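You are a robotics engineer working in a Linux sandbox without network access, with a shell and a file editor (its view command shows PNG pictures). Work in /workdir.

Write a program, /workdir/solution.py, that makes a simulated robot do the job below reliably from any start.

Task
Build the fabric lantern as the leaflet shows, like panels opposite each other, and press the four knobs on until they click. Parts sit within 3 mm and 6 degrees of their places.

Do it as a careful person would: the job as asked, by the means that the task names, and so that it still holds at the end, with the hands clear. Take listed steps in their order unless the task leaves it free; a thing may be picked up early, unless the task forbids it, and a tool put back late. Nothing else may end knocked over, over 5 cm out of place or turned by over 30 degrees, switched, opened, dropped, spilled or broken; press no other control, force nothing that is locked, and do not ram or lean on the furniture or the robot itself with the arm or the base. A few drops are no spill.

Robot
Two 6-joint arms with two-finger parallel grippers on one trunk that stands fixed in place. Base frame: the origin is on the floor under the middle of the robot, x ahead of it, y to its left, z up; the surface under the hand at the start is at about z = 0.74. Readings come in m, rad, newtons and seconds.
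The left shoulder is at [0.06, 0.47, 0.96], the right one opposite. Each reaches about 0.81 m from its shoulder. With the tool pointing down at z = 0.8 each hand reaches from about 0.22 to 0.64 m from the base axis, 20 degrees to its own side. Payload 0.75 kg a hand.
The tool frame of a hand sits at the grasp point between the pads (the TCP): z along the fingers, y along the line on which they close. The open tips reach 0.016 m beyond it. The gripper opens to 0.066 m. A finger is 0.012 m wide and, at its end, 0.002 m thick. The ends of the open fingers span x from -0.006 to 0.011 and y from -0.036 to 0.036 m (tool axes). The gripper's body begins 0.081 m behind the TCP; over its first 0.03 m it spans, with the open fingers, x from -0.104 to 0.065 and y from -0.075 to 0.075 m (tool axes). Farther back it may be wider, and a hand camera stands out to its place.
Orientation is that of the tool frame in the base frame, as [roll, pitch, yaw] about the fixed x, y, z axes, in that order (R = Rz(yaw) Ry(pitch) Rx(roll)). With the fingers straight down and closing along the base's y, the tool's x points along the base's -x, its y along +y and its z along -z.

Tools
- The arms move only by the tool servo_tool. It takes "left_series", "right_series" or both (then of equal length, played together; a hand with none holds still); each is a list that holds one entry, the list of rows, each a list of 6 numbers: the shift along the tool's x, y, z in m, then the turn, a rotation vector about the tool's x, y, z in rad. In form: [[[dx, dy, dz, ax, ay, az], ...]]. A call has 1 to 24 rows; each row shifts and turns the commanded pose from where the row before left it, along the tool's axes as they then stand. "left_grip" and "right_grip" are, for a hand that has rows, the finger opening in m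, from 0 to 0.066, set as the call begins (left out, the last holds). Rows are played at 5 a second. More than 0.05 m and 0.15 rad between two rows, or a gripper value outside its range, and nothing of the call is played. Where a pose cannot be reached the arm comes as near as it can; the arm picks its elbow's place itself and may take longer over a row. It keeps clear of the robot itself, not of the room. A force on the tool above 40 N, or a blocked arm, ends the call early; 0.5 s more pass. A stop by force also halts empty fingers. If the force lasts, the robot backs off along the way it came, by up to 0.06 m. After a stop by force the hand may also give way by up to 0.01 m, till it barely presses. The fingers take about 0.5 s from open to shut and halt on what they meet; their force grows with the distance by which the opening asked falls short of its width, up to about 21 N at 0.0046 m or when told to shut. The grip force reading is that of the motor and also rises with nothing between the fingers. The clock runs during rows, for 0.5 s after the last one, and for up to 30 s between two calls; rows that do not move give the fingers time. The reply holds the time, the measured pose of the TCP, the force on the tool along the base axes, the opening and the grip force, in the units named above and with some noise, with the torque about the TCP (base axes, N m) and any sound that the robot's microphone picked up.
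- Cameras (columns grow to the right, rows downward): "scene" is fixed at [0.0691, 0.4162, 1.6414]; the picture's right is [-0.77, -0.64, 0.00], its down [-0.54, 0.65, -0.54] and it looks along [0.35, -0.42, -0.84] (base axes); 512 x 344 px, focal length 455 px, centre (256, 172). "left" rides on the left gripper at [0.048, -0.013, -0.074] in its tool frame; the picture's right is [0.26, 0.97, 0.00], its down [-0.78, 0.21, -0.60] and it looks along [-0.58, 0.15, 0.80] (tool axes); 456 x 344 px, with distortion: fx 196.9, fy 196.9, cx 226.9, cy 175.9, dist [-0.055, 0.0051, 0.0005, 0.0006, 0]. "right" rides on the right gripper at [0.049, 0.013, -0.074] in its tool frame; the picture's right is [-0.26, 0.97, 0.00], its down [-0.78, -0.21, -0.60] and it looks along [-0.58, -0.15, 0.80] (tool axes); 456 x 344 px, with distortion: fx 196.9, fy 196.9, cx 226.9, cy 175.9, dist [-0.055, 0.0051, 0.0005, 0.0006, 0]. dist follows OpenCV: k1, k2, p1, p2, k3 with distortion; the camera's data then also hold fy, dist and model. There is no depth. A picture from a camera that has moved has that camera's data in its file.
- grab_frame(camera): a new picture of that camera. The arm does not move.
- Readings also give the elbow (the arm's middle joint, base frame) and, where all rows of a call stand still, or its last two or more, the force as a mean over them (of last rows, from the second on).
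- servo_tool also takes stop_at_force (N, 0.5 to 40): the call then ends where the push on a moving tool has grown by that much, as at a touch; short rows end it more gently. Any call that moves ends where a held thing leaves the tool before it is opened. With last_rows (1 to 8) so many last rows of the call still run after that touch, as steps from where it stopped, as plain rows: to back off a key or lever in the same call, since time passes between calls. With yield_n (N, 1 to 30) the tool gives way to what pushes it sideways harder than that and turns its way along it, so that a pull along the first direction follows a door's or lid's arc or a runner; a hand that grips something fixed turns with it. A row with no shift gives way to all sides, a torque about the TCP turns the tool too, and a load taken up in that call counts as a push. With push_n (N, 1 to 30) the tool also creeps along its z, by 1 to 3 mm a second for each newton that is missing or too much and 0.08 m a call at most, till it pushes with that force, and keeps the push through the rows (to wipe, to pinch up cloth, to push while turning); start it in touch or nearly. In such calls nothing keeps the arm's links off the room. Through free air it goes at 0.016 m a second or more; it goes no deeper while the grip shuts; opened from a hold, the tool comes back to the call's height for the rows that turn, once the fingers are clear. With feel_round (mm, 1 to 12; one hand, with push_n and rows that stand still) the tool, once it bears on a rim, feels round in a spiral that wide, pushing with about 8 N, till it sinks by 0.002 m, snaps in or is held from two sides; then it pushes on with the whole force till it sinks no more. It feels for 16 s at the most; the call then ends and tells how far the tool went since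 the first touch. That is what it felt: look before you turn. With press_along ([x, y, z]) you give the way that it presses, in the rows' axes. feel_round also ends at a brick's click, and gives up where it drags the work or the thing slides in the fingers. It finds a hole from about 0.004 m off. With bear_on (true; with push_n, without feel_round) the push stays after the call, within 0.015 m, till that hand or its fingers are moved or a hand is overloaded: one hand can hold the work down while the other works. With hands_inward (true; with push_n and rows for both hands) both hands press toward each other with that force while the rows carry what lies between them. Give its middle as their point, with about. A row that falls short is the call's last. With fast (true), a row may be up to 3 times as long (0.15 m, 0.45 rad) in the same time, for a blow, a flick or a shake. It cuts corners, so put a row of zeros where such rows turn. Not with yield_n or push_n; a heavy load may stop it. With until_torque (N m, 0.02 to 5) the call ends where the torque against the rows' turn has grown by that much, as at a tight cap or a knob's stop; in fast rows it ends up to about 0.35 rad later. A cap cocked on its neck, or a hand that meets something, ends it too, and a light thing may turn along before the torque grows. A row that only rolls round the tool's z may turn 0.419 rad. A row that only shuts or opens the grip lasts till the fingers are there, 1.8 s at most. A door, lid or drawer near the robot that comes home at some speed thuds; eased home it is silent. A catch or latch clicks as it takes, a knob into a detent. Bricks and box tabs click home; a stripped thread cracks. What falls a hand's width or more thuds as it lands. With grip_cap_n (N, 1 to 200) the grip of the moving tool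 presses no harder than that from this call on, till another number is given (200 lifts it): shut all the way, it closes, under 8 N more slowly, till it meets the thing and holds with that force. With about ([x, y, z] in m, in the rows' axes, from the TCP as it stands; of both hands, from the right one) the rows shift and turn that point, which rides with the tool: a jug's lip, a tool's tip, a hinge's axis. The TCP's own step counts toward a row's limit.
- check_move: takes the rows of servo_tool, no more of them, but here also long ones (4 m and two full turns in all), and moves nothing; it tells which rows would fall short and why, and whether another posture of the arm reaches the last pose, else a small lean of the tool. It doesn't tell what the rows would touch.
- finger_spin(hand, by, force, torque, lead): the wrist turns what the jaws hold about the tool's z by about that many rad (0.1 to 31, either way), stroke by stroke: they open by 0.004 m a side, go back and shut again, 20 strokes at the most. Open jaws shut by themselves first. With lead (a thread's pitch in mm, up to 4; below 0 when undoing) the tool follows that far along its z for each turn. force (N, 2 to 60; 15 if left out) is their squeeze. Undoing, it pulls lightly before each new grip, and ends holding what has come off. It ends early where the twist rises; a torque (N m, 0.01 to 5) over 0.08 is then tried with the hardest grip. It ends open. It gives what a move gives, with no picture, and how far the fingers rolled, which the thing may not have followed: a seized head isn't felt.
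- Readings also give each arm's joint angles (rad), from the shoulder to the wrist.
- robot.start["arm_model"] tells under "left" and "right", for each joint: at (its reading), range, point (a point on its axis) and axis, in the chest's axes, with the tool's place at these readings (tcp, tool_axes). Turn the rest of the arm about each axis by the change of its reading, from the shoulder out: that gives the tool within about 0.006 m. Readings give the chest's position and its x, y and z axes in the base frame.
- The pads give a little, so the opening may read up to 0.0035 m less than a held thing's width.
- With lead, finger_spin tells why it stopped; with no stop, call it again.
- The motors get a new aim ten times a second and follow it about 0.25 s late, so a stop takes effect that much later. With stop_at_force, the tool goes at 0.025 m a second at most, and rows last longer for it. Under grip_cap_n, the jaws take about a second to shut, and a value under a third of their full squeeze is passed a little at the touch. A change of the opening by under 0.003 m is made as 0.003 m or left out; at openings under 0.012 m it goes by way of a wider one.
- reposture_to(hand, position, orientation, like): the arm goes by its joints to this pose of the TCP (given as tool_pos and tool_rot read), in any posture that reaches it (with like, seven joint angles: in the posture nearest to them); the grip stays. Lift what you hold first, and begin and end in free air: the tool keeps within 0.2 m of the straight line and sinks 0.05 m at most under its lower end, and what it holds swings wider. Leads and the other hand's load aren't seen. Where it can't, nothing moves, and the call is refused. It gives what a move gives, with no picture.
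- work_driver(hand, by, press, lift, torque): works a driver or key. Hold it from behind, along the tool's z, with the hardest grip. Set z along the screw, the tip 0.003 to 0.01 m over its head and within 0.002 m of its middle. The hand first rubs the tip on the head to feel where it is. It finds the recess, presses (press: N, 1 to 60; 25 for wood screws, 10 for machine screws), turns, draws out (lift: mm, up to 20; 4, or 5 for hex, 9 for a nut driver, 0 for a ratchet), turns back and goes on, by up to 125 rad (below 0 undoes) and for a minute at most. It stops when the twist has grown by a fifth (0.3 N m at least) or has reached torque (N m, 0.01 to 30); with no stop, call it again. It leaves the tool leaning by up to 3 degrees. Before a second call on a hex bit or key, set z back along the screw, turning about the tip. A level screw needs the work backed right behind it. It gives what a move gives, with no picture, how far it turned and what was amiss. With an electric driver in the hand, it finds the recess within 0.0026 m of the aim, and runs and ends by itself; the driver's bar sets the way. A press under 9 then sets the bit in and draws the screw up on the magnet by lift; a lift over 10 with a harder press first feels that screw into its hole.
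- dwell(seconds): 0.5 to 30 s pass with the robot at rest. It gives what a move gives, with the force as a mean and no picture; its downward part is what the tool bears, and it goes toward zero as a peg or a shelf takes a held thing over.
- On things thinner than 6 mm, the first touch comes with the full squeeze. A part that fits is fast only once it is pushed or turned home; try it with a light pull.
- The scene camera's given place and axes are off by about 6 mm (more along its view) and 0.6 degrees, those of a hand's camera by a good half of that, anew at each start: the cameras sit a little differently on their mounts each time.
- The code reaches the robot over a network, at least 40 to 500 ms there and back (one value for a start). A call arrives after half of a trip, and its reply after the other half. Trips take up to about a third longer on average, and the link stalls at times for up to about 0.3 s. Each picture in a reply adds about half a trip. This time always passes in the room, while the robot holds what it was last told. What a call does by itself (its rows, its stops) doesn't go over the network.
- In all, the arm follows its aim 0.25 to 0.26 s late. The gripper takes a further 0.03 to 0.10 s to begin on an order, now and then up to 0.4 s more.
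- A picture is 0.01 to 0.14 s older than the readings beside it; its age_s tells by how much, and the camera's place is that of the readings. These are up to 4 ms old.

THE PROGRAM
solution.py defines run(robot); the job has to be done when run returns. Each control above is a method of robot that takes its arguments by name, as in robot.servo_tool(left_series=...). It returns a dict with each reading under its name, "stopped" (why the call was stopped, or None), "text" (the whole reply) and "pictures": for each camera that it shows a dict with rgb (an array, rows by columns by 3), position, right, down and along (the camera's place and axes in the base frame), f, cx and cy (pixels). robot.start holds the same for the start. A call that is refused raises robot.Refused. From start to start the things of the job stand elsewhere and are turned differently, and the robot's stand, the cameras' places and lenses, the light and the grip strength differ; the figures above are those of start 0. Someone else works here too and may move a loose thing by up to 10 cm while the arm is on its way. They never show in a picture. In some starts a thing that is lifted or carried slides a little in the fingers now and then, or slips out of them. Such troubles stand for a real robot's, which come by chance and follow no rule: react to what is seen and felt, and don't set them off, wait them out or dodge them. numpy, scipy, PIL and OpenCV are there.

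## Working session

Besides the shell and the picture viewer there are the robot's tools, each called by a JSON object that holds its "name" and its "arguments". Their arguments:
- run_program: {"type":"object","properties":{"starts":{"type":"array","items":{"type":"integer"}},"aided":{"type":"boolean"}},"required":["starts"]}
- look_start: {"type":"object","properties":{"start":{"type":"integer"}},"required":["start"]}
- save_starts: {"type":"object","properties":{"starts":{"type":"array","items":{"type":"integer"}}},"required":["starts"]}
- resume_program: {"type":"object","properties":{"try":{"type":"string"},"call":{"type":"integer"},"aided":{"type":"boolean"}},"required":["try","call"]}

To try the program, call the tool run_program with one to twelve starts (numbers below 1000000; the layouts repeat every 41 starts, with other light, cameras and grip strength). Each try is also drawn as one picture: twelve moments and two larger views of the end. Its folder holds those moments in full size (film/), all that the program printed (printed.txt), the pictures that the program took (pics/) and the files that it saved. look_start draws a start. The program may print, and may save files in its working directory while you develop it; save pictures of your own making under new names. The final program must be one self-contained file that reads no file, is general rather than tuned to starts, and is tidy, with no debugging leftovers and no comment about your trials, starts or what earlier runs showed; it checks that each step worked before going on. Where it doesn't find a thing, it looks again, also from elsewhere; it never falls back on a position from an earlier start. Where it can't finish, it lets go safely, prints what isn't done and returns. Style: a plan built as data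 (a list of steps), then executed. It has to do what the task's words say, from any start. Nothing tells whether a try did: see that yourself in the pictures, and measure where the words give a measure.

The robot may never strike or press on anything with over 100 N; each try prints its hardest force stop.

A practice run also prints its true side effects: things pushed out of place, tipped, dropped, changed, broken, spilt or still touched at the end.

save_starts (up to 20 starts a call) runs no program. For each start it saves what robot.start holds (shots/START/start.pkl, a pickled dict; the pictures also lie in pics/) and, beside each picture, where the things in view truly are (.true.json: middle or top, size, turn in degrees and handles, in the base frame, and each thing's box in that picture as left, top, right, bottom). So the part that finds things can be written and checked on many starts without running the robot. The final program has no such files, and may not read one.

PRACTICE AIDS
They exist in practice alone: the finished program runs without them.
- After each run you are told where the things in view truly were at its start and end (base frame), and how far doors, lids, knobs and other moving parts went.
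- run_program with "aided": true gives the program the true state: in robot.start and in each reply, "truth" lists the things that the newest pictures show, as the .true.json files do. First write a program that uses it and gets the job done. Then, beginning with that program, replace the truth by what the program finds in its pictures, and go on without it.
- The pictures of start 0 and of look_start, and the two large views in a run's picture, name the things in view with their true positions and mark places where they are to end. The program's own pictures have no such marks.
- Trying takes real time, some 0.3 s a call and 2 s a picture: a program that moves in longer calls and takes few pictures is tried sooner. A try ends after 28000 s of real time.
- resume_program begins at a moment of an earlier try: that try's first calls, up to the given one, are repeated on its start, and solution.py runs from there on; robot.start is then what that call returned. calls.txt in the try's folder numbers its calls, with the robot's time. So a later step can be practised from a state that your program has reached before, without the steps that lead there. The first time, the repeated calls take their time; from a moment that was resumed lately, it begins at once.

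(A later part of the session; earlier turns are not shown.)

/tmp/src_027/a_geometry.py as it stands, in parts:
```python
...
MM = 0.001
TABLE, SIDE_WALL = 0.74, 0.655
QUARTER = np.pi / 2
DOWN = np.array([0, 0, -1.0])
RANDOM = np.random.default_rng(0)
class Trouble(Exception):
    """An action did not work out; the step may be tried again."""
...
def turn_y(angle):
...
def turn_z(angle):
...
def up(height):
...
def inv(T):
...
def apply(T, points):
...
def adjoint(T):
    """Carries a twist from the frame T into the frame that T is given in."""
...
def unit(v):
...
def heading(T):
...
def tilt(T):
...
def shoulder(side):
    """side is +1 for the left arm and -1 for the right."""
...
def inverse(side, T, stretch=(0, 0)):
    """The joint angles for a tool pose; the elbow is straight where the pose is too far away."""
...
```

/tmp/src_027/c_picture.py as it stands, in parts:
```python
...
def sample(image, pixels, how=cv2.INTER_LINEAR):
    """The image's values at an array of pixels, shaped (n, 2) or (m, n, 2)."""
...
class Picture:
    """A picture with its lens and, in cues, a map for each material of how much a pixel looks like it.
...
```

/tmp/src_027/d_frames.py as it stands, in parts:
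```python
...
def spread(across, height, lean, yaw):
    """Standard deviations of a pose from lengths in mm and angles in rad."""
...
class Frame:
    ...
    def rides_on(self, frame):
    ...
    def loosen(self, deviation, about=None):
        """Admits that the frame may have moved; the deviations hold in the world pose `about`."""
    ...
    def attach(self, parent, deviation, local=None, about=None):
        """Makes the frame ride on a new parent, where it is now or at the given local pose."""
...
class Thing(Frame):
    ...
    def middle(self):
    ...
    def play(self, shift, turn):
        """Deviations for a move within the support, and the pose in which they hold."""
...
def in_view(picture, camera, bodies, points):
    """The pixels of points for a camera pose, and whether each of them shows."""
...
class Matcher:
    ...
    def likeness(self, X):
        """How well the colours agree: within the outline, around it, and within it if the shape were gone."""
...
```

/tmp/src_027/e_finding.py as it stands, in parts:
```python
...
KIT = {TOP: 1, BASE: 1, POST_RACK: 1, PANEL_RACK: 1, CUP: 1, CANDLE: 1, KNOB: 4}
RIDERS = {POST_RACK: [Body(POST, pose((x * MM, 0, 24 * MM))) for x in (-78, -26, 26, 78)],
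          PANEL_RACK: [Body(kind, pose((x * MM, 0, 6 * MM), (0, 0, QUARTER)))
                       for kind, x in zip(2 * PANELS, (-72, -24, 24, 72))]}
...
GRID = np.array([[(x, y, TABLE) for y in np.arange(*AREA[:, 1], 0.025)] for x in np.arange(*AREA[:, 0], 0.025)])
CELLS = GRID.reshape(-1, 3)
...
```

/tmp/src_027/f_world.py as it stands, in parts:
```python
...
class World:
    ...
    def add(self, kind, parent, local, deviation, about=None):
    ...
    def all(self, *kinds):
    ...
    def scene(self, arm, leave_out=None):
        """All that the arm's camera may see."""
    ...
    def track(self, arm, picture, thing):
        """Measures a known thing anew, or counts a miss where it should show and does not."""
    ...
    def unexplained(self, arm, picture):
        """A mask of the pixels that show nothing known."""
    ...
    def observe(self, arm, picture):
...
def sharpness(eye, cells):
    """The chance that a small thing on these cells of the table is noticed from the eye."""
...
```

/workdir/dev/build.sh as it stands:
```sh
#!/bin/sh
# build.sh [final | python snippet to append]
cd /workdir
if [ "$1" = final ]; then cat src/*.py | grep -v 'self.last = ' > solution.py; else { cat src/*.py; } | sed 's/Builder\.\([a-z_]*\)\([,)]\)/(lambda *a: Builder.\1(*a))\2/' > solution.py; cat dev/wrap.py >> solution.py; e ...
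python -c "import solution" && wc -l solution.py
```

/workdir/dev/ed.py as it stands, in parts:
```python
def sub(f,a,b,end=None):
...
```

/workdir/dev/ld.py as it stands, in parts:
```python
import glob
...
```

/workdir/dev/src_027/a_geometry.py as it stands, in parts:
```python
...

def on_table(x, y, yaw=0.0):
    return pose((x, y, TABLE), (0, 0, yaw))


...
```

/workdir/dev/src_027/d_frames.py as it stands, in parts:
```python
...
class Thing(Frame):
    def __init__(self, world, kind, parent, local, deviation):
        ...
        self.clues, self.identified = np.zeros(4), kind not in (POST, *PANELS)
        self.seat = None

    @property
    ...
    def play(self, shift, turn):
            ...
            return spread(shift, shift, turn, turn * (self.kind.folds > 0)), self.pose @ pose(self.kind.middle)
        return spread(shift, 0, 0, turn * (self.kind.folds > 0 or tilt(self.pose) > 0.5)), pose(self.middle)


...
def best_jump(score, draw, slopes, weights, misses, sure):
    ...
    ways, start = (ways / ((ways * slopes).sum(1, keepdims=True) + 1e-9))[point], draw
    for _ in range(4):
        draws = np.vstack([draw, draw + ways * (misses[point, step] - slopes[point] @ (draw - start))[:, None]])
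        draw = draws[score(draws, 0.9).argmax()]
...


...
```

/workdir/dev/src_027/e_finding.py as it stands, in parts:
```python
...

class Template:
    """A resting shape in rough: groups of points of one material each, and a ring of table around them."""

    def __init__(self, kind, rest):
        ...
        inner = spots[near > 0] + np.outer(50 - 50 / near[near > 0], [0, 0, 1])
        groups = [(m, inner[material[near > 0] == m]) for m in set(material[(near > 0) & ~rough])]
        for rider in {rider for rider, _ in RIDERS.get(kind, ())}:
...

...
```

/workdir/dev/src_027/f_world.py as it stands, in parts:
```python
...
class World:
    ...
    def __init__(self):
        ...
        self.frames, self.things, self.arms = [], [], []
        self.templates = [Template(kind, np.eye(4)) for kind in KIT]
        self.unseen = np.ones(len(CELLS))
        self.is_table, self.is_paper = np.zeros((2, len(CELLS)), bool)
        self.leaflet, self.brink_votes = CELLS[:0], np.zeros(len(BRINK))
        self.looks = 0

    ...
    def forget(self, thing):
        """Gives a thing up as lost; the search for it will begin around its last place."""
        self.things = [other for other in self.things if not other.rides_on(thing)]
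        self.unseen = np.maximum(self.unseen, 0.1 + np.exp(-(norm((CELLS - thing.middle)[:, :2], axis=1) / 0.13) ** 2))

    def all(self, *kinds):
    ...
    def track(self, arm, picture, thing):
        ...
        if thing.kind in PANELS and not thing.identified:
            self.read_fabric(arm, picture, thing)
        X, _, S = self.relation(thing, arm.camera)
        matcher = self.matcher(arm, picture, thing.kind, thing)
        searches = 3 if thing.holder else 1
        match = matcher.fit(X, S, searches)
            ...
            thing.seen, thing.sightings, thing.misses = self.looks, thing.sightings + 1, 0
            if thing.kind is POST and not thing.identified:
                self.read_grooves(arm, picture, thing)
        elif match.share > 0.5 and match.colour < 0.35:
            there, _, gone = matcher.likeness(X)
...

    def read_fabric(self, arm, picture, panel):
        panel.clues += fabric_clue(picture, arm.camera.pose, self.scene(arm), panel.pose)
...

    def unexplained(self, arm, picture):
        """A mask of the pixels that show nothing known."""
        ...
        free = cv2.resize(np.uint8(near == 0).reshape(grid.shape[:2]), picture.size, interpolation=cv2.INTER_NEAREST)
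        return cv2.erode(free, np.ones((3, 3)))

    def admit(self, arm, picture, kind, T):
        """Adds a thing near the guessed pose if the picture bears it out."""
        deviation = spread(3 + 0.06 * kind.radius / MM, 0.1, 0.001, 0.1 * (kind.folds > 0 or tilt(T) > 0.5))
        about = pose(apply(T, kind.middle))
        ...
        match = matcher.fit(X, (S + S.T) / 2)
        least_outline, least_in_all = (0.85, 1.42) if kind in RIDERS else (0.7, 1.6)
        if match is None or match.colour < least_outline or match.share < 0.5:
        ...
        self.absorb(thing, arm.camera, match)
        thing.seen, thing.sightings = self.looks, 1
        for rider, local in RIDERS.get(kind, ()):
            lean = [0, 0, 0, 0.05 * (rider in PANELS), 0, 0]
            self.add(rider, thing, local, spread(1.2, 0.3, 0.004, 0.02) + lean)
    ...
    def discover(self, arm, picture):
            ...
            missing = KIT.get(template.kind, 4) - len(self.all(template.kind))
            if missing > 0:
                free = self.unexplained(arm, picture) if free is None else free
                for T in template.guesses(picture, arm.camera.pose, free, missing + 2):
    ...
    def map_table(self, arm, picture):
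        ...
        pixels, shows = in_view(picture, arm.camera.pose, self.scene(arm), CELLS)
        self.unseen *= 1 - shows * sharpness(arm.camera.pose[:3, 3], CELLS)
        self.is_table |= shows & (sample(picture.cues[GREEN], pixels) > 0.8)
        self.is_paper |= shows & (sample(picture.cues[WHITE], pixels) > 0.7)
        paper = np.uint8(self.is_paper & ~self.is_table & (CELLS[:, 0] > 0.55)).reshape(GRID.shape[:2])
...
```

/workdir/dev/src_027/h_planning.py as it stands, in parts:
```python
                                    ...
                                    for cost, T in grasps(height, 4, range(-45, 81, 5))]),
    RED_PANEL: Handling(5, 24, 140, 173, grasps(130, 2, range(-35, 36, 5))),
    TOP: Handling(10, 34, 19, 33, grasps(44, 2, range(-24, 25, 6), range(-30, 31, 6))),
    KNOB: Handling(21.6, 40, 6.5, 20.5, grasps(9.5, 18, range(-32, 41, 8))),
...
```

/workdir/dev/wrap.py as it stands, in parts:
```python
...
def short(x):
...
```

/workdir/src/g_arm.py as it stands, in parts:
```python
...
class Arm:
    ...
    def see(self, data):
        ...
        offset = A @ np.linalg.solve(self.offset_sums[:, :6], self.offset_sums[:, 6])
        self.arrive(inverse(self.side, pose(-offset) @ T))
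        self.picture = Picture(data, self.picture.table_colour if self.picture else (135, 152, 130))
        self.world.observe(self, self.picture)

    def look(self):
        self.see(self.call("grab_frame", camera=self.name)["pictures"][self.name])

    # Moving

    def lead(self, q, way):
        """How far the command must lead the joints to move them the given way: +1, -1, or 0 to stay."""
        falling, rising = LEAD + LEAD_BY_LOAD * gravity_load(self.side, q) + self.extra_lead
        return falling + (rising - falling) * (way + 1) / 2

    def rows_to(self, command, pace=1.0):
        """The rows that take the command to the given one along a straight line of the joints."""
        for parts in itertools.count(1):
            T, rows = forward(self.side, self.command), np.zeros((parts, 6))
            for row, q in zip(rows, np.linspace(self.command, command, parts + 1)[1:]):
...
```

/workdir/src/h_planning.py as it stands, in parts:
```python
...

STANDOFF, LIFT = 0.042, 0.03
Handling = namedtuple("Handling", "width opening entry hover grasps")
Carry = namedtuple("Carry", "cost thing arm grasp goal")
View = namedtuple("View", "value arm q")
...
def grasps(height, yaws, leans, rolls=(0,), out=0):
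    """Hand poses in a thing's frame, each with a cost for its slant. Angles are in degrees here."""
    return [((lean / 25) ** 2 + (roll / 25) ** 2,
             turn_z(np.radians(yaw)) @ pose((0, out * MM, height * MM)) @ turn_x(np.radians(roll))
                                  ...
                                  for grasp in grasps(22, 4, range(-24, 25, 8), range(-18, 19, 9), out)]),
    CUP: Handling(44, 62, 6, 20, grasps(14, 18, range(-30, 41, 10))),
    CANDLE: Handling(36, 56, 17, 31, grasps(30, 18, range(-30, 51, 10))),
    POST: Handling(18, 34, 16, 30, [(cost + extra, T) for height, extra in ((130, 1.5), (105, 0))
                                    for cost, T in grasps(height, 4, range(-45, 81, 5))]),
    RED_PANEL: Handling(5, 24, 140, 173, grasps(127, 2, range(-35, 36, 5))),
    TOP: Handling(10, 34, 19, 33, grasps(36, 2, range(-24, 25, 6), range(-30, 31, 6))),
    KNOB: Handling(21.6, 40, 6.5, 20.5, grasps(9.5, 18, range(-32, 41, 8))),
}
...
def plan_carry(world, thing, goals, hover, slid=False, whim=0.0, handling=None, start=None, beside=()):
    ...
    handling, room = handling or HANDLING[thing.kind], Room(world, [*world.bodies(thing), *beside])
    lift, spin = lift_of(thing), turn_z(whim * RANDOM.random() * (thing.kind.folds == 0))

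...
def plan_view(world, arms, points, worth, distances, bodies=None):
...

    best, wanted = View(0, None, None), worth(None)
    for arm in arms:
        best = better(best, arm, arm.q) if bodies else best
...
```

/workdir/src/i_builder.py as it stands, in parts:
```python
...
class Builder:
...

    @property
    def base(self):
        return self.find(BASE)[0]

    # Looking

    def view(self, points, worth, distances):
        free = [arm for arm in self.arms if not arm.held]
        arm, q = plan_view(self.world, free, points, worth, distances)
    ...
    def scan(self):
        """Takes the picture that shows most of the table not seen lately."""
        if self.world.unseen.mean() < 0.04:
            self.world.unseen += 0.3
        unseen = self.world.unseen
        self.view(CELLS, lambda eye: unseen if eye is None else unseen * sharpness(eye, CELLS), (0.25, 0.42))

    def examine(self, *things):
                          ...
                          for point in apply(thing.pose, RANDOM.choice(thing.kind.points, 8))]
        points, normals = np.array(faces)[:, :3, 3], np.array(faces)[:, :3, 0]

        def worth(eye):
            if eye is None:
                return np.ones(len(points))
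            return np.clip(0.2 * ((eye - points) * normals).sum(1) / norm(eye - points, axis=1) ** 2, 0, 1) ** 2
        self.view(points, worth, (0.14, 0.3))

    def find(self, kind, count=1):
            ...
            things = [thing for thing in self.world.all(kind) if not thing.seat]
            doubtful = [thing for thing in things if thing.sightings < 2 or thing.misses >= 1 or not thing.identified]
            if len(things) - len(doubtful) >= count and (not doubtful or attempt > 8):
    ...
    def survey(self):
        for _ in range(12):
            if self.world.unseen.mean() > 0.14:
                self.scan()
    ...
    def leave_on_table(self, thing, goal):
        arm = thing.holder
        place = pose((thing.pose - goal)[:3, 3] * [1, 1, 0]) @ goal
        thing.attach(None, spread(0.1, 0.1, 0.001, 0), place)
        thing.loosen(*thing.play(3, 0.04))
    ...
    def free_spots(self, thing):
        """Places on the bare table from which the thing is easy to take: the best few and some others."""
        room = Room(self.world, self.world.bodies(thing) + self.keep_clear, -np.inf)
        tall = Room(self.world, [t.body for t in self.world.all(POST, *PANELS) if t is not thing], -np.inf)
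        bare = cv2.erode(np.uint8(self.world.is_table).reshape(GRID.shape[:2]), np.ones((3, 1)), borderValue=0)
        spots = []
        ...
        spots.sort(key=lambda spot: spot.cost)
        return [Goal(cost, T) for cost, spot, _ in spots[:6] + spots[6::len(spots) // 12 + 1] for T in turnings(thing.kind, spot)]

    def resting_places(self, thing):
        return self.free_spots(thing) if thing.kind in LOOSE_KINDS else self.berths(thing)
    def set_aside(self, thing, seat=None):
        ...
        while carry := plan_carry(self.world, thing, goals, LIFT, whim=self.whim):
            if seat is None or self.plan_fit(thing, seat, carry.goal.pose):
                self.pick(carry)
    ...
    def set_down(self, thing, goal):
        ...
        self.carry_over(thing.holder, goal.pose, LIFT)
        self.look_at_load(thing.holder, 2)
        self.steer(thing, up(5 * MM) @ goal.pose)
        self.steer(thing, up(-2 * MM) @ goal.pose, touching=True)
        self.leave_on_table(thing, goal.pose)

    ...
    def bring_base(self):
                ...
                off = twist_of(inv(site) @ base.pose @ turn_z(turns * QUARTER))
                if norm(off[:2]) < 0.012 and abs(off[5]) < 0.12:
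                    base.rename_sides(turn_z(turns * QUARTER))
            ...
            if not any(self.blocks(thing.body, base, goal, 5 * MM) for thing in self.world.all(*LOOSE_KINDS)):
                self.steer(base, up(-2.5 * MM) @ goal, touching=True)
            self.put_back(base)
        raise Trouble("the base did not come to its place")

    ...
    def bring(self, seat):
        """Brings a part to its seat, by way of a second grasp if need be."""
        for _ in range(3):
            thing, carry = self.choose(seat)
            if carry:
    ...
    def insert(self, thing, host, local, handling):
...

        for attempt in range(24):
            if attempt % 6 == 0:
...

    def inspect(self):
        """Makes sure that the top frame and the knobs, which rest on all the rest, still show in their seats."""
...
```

View /workdir/v/a.png

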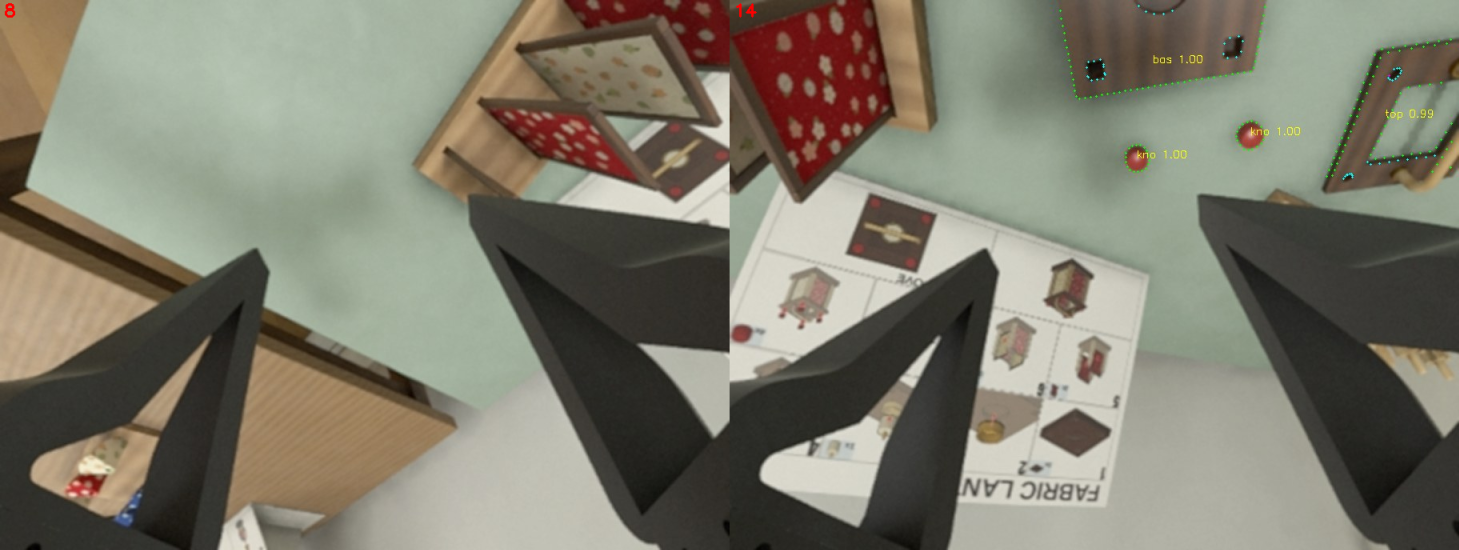

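```bash
cd /workdir && cat > /tmp/e.py <<'E'
exec(open('dev/ed.py').read())
sub(H,'grasps(36, 2,','grasps(44, 2,')
sub(H,'grasps(127, 2,','grasps(130, 2,')
# ---- scanning, table map
sub(F,'''        self.unseen *= 1 - shows * sharpness(arm.camera.pose[:3, 3], CELLS)
        self.is_table |= shows & (sample(picture.cues[GREEN], pixels) > 0.8)
''','''        sharp, green = shows * sharpness(arm.camera.pose[:3, 3], CELLS), sample(picture.cues[GREEN], pixels)
        self.unseen *= 1 - sharp
        self.is_table |= shows & (green > 0.8)
        self.is_table &= (sharp < 0.5) | (green > 0.1)
''')
sub(F,'''    @property
    def table_edge(self):''','''    @property
    def covered(self):
        """Which cells lie amid the table but under something."""
        table = np.uint8(self.is_table).reshape(GRID.shape[:2])
        return (cv2.morphologyEx(table, cv2.MORPH_CLOSE, np.ones((1, 15)), borderValue=0) > table).ravel() & ~self.is_paper

    @property
    def table_edge(self):''')
sub(I,'''        """Takes the picture that shows most of the table not seen lately."""''','''        """Takes the picture that shows most of the table that is not seen lately or covered by something unknown."""''')
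sub(I,'unseen = self.world.unseen\n','unseen = self.world.unseen + 0.5 * RANDOM.random() * self.world.covered\n')
sub(H,'''    best, wanted = View(0, None, None), worth(None)
''','''    best, wanted = View(0, None, None), worth(None) + 0.1
''')
sub(F,'(0.85, 1.42) if kind in RIDERS','(max(0.87 - 0.004 * self.looks, 0.75), 1.42) if kind in RIDERS')
sub(F,'elif match.share > 0.5 and match.colour < 0.35:','elif match.colour < (0.35 if match.share > 0.5 else 0.15 * (match.count > 25)):')
# ---- base drag
sub(I,'''        for _ in range(12):
            self.survey()''','''        for _ in range(12):
            self.survey()''')
sub(I,'if norm(off[:2]) < 0.012 and abs(off[5]) < 0.12:','if norm(off[:2]) < 0.014 + 0.004 * self.whim and abs(off[5]) < 0.12:')
sub(I,'''                self.steer(base, up(-2.5 * MM) @ goal, touching=True)
''','''                self.steer(base, up(-2.5 * MM) @ goal, touching=True)
                self.steer(base, pose((*(goal - base.pose)[:2, 3].clip(-0.012, 0.012), -MM)) @ goal, touching=True)
''')
# ---- set down on bare table only
sub(I,'''        self.look_at_load(thing.holder, 2)
        self.steer(thing, up(5''','''        self.look_at_load(thing.holder, 2)
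        if not self.world.shows_bare(thing.holder, Body(thing.kind, goal.pose)):
            raise Trouble(f"something lies where the {thing.kind.name} was to go")
        self.steer(thing, up(5''')
sub(F,'''    @property
    def covered(self):''','''    def shows_bare(self, arm, body):
        """Whether the arm's last picture shows bare table under and around a body; the map is corrected if not."""
        spots = apply(body.pose, RANDOM.choice(body.kind.points, 200)) + RANDOM.uniform(-0.012, 0.012, (200, 3))
        spots[:, 2] = TABLE
        pixels, shows = in_view(arm.picture, arm.camera.pose, self.scene(arm), spots)
        hidden = sample(np.float32(self.unexplained(arm, arm.picture, 9)), pixels) < 1
        bare = np.mean(shows & ~hidden & (sample(arm.picture.cues[GREEN], pixels) < 0.2)) < 0.04
        self.is_table &= bare | (cdist(CELLS, spots).min(1) > 0.03)
        return bare

    @property
    def covered(self):''')
sub(F,'def unexplained(self, arm, picture):','def unexplained(self, arm, picture, margin=3):')
sub(F,'return cv2.erode(free, np.ones((3, 3)))','return cv2.erode(free, np.ones((margin, margin)))')
# ---- look at the load after the probe
sub(G,'''        self.arrive(inverse(self.side, pose(-offset) @ T))
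        self.picture = Picture(data, self.picture.table_colour if self.picture else (135, 152, 130))
        self.world.observe(self, self.picture)

    def look(self):
        self.see(self.call("grab_frame", camera=self.name)["pictures"][self.name])
''','''        self.arrive(inverse(self.side, pose(-offset) @ T))
        self.picture = Picture(data, self.picture.table_colour if self.picture else (135, 152, 130))
        self.world.observe(self, self.picture)

    def photograph(self):
        return self.call("grab_frame", camera=self.name)["pictures"][self.name]

    def look(self):
        self.see(self.photograph())

    def load_has_turned(self):
        """Looks at the load alone, since an arm that bears on something is bent."""
        thing, before, was_seen = self.held, self.held.local, self.held.seen == self.world.looks
        self.world.looks += 1
        thing.loosen(*thing.play(1.5, 0.02))
        self.world.track(self, Picture(self.photograph(), self.picture.table_colour), thing)
        return (was_seen and thing.seen < self.world.looks) or tilt(inv(before) @ thing.local) > 0.045
''')
sub(I,'''        for attempt in range(24):''','''        def hovers(height):
            arm.settle(hand_at(height, spot), thing.local, DOWN, 0.7 * MM)
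            look(0.1)
            return norm(off()[:2] - spot) < 1

        def goes_home():
            if not arm.probe((off()[2] - handling.entry) * MM) or thing.kind in PANELS and arm.load_has_turned():
                return False
            if thing.kind is not KNOB:
                arm.aim(hand_at(-1.5, spot), thing.local, touching=True)
                for force in (4, 8):
                    if off()[2] > 0.5:
                        arm.push(hand_at(off()[2], spot), force)
            return off()[2] < 5

        for attempt in range(18):
            if attempt % 6 == 0:
                watcher = self.post_watcher(arm, host.pose @ local, handling, attempt > 0)
                look(2)
            if self.hardship(thing, host.pose @ local) == np.inf:
                raise Trouble(f"the {thing.kind.name} has slid too far in the fingers")
            inward = unit(apply(inv(host.pose @ local), shoulder(arm.side))[:2])
            spot = next_spot(0.6 * inward, misses)
            if all(map(hovers, sorted({handling.hover - 11, handling.entry + 3}, reverse=True))):
                spot = off()[:2]
                misses.append(spot)
                if goes_home():
                    return watcher
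                arm.aim(hand_at(handling.hover - 4), thing.local, touching=True)
                look(1.5)
        thing.fallen = thing.kind in (KNOB, CUP)
        raise Trouble(f"the {thing.kind.name} did not enter")

''','    def inspect(self):')
# ---- fallen things
sub(E,'''class Template:''','''def resting(kind, turn):
    """The pose in which a kind rests when turned so, with the middle of its body above the origin."""
    centred = turn @ pose(-kind.solids[0].middle)
    return up(-apply(centred, kind.solids[0].corners)[:, 2].min()) @ centred


POSTURES = {kind: [resting(kind, turn_y(quarters * QUARTER)) for quarters in ways]
            for kind, ways in ((POST, [1]), (CANDLE, [0, 1]), (CUP, [0, 1, 2]), (KNOB, [0, 1, 2]))}


def is_lying(T):
    return abs(T[2, 2]) < 0.8


class Template:''')
sub(E,'set(material[(near > 0) & ~rough])','set(material[(near > 0) & (~rough | is_lying(rest))])')
sub(D,'''        self.seat = None
''','''        self.seat, self.fallen, self.bearing, self.posture_votes = None, False, 0.0, []

    @property
    def posture_unknown(self):
        return self.fallen and len(self.posture_votes) < 3

    @property
    def doubtful(self):
        return self.sightings < 2 or self.misses >= 1 or self.posture_unknown or not self.identified
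''')
sub(D,'or tilt(self.pose) > 0.5))','or is_lying(self.pose)))')
sub(F,'or tilt(T) > 0.5))','or is_lying(T)))')
sub(E,'''def is_lying(T):
    return abs(T[2, 2]) < 0.8


''','')
sub(A,'''def on_table(''','''def is_lying(T):
    return abs(T[2, 2]) < 0.8


def on_table(''')
sub(I,'if thing.sightings < 2 or thing.misses >= 1 or not thing.identified]','if thing.doubtful]')
sub(F,'''        self.templates = [Template(kind, np.eye(4)) for kind in KIT]
''','''        self.templates = [Template(kind, np.eye(4)) for kind in KIT]
        self.templates += [Template(kind, rest) for kind, rests in POSTURES.items() for rest in rests if is_lying(rest)]
        self.lost_kinds = set()
''')
sub(F,'''        self.things = [other for other in self.things if not other.rides_on(thing)]
''','''        self.things = [other for other in self.things if not other.rides_on(thing)]
        self.lost_kinds.add(thing.kind)
''')
sub(F,'''            if missing > 0:
''','''            if missing > 0 and (template.kind in self.lost_kinds or not is_lying(template.rest)):
''')
sub(F,'''        thing.seen, thing.sightings = self.looks, 1
''','''        thing.seen, thing.sightings = self.looks, 1
        thing.fallen, thing.bearing = kind in self.lost_kinds and kind in POSTURES, heading(thing.pose)
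''')
sub(F,'''            self.read_fabric(arm, picture, thing)
''','''            self.read_fabric(arm, picture, thing)
        if thing.posture_unknown and not thing.parent:
            self.read_posture(arm, picture, thing)
''')
sub(F,'if thing.kind is POST and not thing.identified:','if thing.kind is POST and not thing.identified and not thing.posture_unknown:')
sub(F,'''    def read_fabric(self''','''    def read_posture(self, arm, picture, thing):
        """Weighs the ways in which a fallen thing may lie by the edges and colours that bear them out."""
        body = apply(thing.pose, thing.kind.solids[0].middle)
        if norm(body - arm.camera.pose[:3, 3]) > 0.18 + 1.5 * thing.kind.radius:
            return
        yaws = thing.bearing + np.linspace(0, 2 * np.pi, 2 if thing.kind is POST else 16, endpoint=False)
        poses = [on_table(*body[:2], yaw) @ rest for rest in POSTURES[thing.kind] for yaw in (yaws if is_lying(rest) else [0])]
        matcher, votes = self.matcher(arm, picture, thing.kind, thing), []
        for T in poses:
            A = adjoint(inv(T) @ pose(body)) * spread(3, 1, 0.01, 0.1 * is_lying(T))
            match = matcher.fit(inv(arm.camera.pose) @ T, A @ A.T)
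            if match is None or match.share < 0.7:
                return
            votes.append(match.count * (match.quality - 0.6) + 50 * matcher.likeness(match.pose)[1])
        thing.posture_votes.append(votes)
        best = poses[np.sum(thing.posture_votes, 0).argmax()]
        thing.attach(None, spread(3, 0.1, 0.001, 0.15 * is_lying(best)), best, pose(body))

    def read_fabric(self''')
sub(H,'''turn_z(whim * RANDOM.random() * (thing.kind.folds == 0))''','''turn_z(whim * RANDOM.random() * (thing.kind.folds == 0 and not is_lying(thing.pose)))''')
sub(H,'grasps(14, 18, range(-30, 41, 10))','grasps(14, 18, range(-30, 41, 10)) + grasps(10, 2, STEEP_LEANS)')
sub(H,'grasps(30, 18, range(-30, 51, 10))','grasps(30, 18, range(-30, 51, 10)) + grasps(22, 2, STEEP_LEANS)')
sub(H,'grasps(9.5, 18, range(-32, 41, 8))','grasps(9.5, 18, range(-32, 41, 8)) + grasps(8, 2, STEEP_LEANS)')
sub(H,'''STANDOFF, LIFT = 0.042, 0.03
''','''STANDOFF, LIFT = 0.042, 0.03
STEEP_LEANS = [sign * lean for sign in (-1, 1) for lean in (48, 54, 60, 68, 138, 144, 150)]
''')
sub(H,'''    return [((lean / 25) ** 2 + (roll''','''    return [(min(abs(lean) / 25, 3) ** 2 + (roll''')
sub(I,'''        return [Goal(cost, T) for cost, spot, _ in spots[:6]''','''        slants = (-0.35, 0.35, -1.88, 1.88) if thing.fallen else ()
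        ways = [Goal(0, np.eye(4)), *(Goal(3 + 10 * abs(slant), resting(thing.kind, turn_y(slant))) for slant in slants)]
        return [Goal(cost + way.cost, T @ way.pose) for cost, spot, _ in spots[:6] + spots[6::len(spots) // 12 + 1]
                for T in turnings(thing.kind, spot) for way in ways]

''','    def resting_places(')
sub(I,'''the best few and some others."""''','''the best few and some others.

        A fallen thing may be let go aslant, to tip upright or at least onto its side.
        """''')
sub(I,'''        arm = thing.holder
        place = pose((thing.pose - goal)[:3, 3] * [1, 1, 0]) @ goal
''','''        arm, place = thing.holder, pose((thing.pose - goal)[:3, 3] * [1, 1, 0]) @ goal
        if thing.fallen:
            thing.bearing, thing.posture_votes = heading(place), []
            place = on_table(*thing.middle[:2], thing.bearing) @ POSTURES[thing.kind][0]
''')
sub(I,'''            if seat is None or self.plan_fit''','''            if seat is None or tilt(thing.pose) > 1 or self.plan_fit''')
sub(I,'''        for _ in range(3):
            thing, carry = self.choose(seat)''','''        for _ in range(4):
            thing, carry = self.choose(seat)''')
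sub(I,'''        self.view(points, worth, (0.14, 0.3))''','''        self.view(points, worth, (0.12, 0.3))''')
sub(I,'''return np.clip(0.2 * ((eye''','''return np.clip(nearest * ((eye''')
sub(I,'''np.array(faces)[:, :3, 0]
''','''np.array(faces)[:, :3, 0]
        nearest = 0.13 if any(thing.posture_unknown and thing.kind is not POST for thing in things) else 0.2
''')
E
python /tmp/e.py && cat > dev/rig2.py <<'E'
# drops things on purpose during their first carry
def dropper(kinds,seed):
    RG=np.random.default_rng(seed);todo=list(kinds);_c=Builder.carry_over
    def carry_over(self,arm,goal,hover):
        th=arm.held
        if th.kind in todo and not th.fallen and norm((goal-self.base.pose)[:2,3])<.1:
            todo.remove(th.kind);T=goal@inv(th.local)
            arm.other.make_way_for([b for S in stations(T,hover) for b in arm.bodies(arm.solve(S))])
            c=arm.route(arm.solve(up(hover)@T),MARGIN) or arm.other.park() or arm.route(arm.solve(up(hover)@T),.3*MARGIN)
            if c:
                P=np.array([arm.q,*c]);s=np.r_[0,np.cumsum(abs(np.diff(P,axis=0))@LEVERS)];u=(RG.random()+th.middle[0]*1e3)%1*.6*s[-1]+.1*s[-1]
                arm.drive([*P[1:][s[1:]<u],np.array([np.interp(u,s,p) for p in P.T])],.8,0)
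                log('RIGDROP',short(th));arm.grip(.066);arm.drop()
        return _c(self,arm,goal,hover)
    Builder.carry_over=carry_over
E
dev/build.sh "$(cat dev/rig2.py)
dropper([CUP,CANDLE,POST,POST,KNOB,KNOB,KNOB],1);ATTEMPTS=4;LIMIT[0]=2400" && OMP_NUM_THREADS=1 python dev/kinsim.py 3 | cut -c1-400; OMP_NUM_THREADS=1 python dev/rp.py 028_start11 80 69 2>&1 | tail -12 | cut -c1-150
```

```text
2267 solution.py
c70 >forget  knob[295. 161. 749.]
c70 look l  top:50/96 RK!:100 bas!:69/70 RK:100 red:90 kno!:9/7 cup:98 kno:100
c72 FOUND knob[312. 119. 749.] tilt 0
c72 look l  top:87
c74 look l  top:92 RK:71/77 pos!:69/83 bas:88 RK:100 red!:65/72 kno:100 cup:90 kno:86
c76 look l  top:96 RK:94 bas:86 RK:92 red:91 pos:87 pos:82 pos:70/75 kno!:39/67 kno:100
c78 look l  pos:86 pos:78/76 pos:71/69 RK:99 pos:84 top:87 bas:98 kno:94
c80 look r  RK:99 cre:95 can:96 kno:94
8 sTraceback (most recent call last):
  File "/workdir/dev/kinsim.py", line 30, in <module>
    for S in sys.argv[1:]: dry(int(S),len(sys.argv)<5)
                           ~~~^^^^^^^^^^^^^^^^^^^^^^^^
  File "/workdir/dev/kinsim.py", line 26, in dry
    if e:=carry_out(b,st): log.append('FAIL %s: %s'%(st.text,e));break
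          ~~~~~~~~~^^^^^^
  File "/workdir/src/j_plan.py", line 33, in carry_out
    step.action(builder, *step.arguments)
    ~~~~~~~~~~~^^^^^^^^^^^^^^^^^^^^^^^^^^
  File "/workdir/src/i_builder.py", line 352, in fit
    thing = there[0] if there else self.bring(seat)
                                   ~~~~~~~~~~^^^^^^
  File "/workdir/src/i_builder.py", line 343, in bring
    self.place(thing, self.base, carry.goal.local)
    ~~~~~~~~~~^^^^^^^^^^^^^^^^^^^^^^^^^^^^^^^^^^^^
  File "/workdir/src/i_builder.py", line 385, in place
    watcher = self.insert(thing, host, local, handling)
  File "/workdir/src/i_builder.py", line 464, in insert
    if goes_home():
       ~~~~~~~~~^^
  File "/workdir/src/i_builder.py", line 444, in goes_home
    if not arm.probe((off()[2] - handling.entry) * MM) or thing.kind in PANELS and arm.load_has_turned():
                                                                                   ~~~~~~~~~~~~~~~~~~~^^
  File "/workdir/src/g_arm.py", line 134, in load_has_turned
    self.world.track(self, Picture(self.photograph(), self.picture.table_colour), thing)
                                   ~~~~~~~~~~~~~~~^^
  File "/workdir/src/g_arm.py", line 124, in photograph
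    return self.call("grab_frame", camera=self.name)["pictures"][self.name]
           ~~~~~~~~~^^^^^^^^^^^^^^^^^^^^^^^^^^^^^^^^
  File "/workdir/src/g_arm.py", line 157, in call
    return getattr(self.robot, control)(**arguments)
           ~~~~~~~^^^^^^^^^^^^^^^^^^^^^
AttributeError: 'Stub' object has no attribute 'grab_frame'
```

```bash
cd /workdir && ls && wc -l src/*.py && cat dev/build.sh && cat dev/rig2.py
```

```text
dev
pics
runs
shots
solution.py
src
start0
v
   171 src/a_geometry.py
   152 src/b_shapes.py
   101 src/c_picture.py
   288 src/d_frames.py
   108 src/e_finding.py
   260 src/f_world.py
   325 src/g_arm.py
   170 src/h_planning.py
   493 src/i_builder.py
    48 src/j_plan.py
  2116 total
#!/bin/sh
# build.sh [final | python snippet to append]
cd /workdir
if [ "$1" = final ]; then cat src/*.py | grep -v 'self.last = ' > solution.py; else { cat src/*.py; } | sed 's/Builder\.\([a-z_]*\)\([,)]\)/(lambda *a: Builder.\1(*a))\2/' > solution.py; cat dev/wrap.py >> solution.py; echo "$1" >> solution.py; fi
python -c "import solution" && wc -l solution.py
# drops things on purpose during their first carry
def dropper(kinds,seed):
    RG=np.random.default_rng(seed);todo=list(kinds);_c=Builder.carry_over
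    def carry_over(self,arm,goal,hover):
        th=arm.held
        if th.kind in todo and not th.fallen and norm((goal-self.base.pose)[:2,3])<.1:
            todo.remove(th.kind);T=goal@inv(th.local)
            arm.other.make_way_for([b for S in stations(T,hover) for b in arm.bodies(arm.solve(S))])
            c=arm.route(arm.solve(up(hover)@T),MARGIN) or arm.other.park() or arm.route(arm.solve(up(hover)@T),.3*MARGIN)
            if c:
                P=np.array([arm.q,*c]);s=np.r_[0,np.cumsum(abs(np.diff(P,axis=0))@LEVERS)];u=(RG.random()+th.middle[0]*1e3)%1*.6*s[-1]+.1*s[-1]
                arm.drive([*P[1:][s[1:]<u],np.array([np.interp(u,s,p) for p in P.T])],.8,0)
                log('RIGDROP',short(th));arm.grip(.066);arm.drop()
        return _c(self,arm,goal,hover)
    Builder.carry_over=carry_over
```

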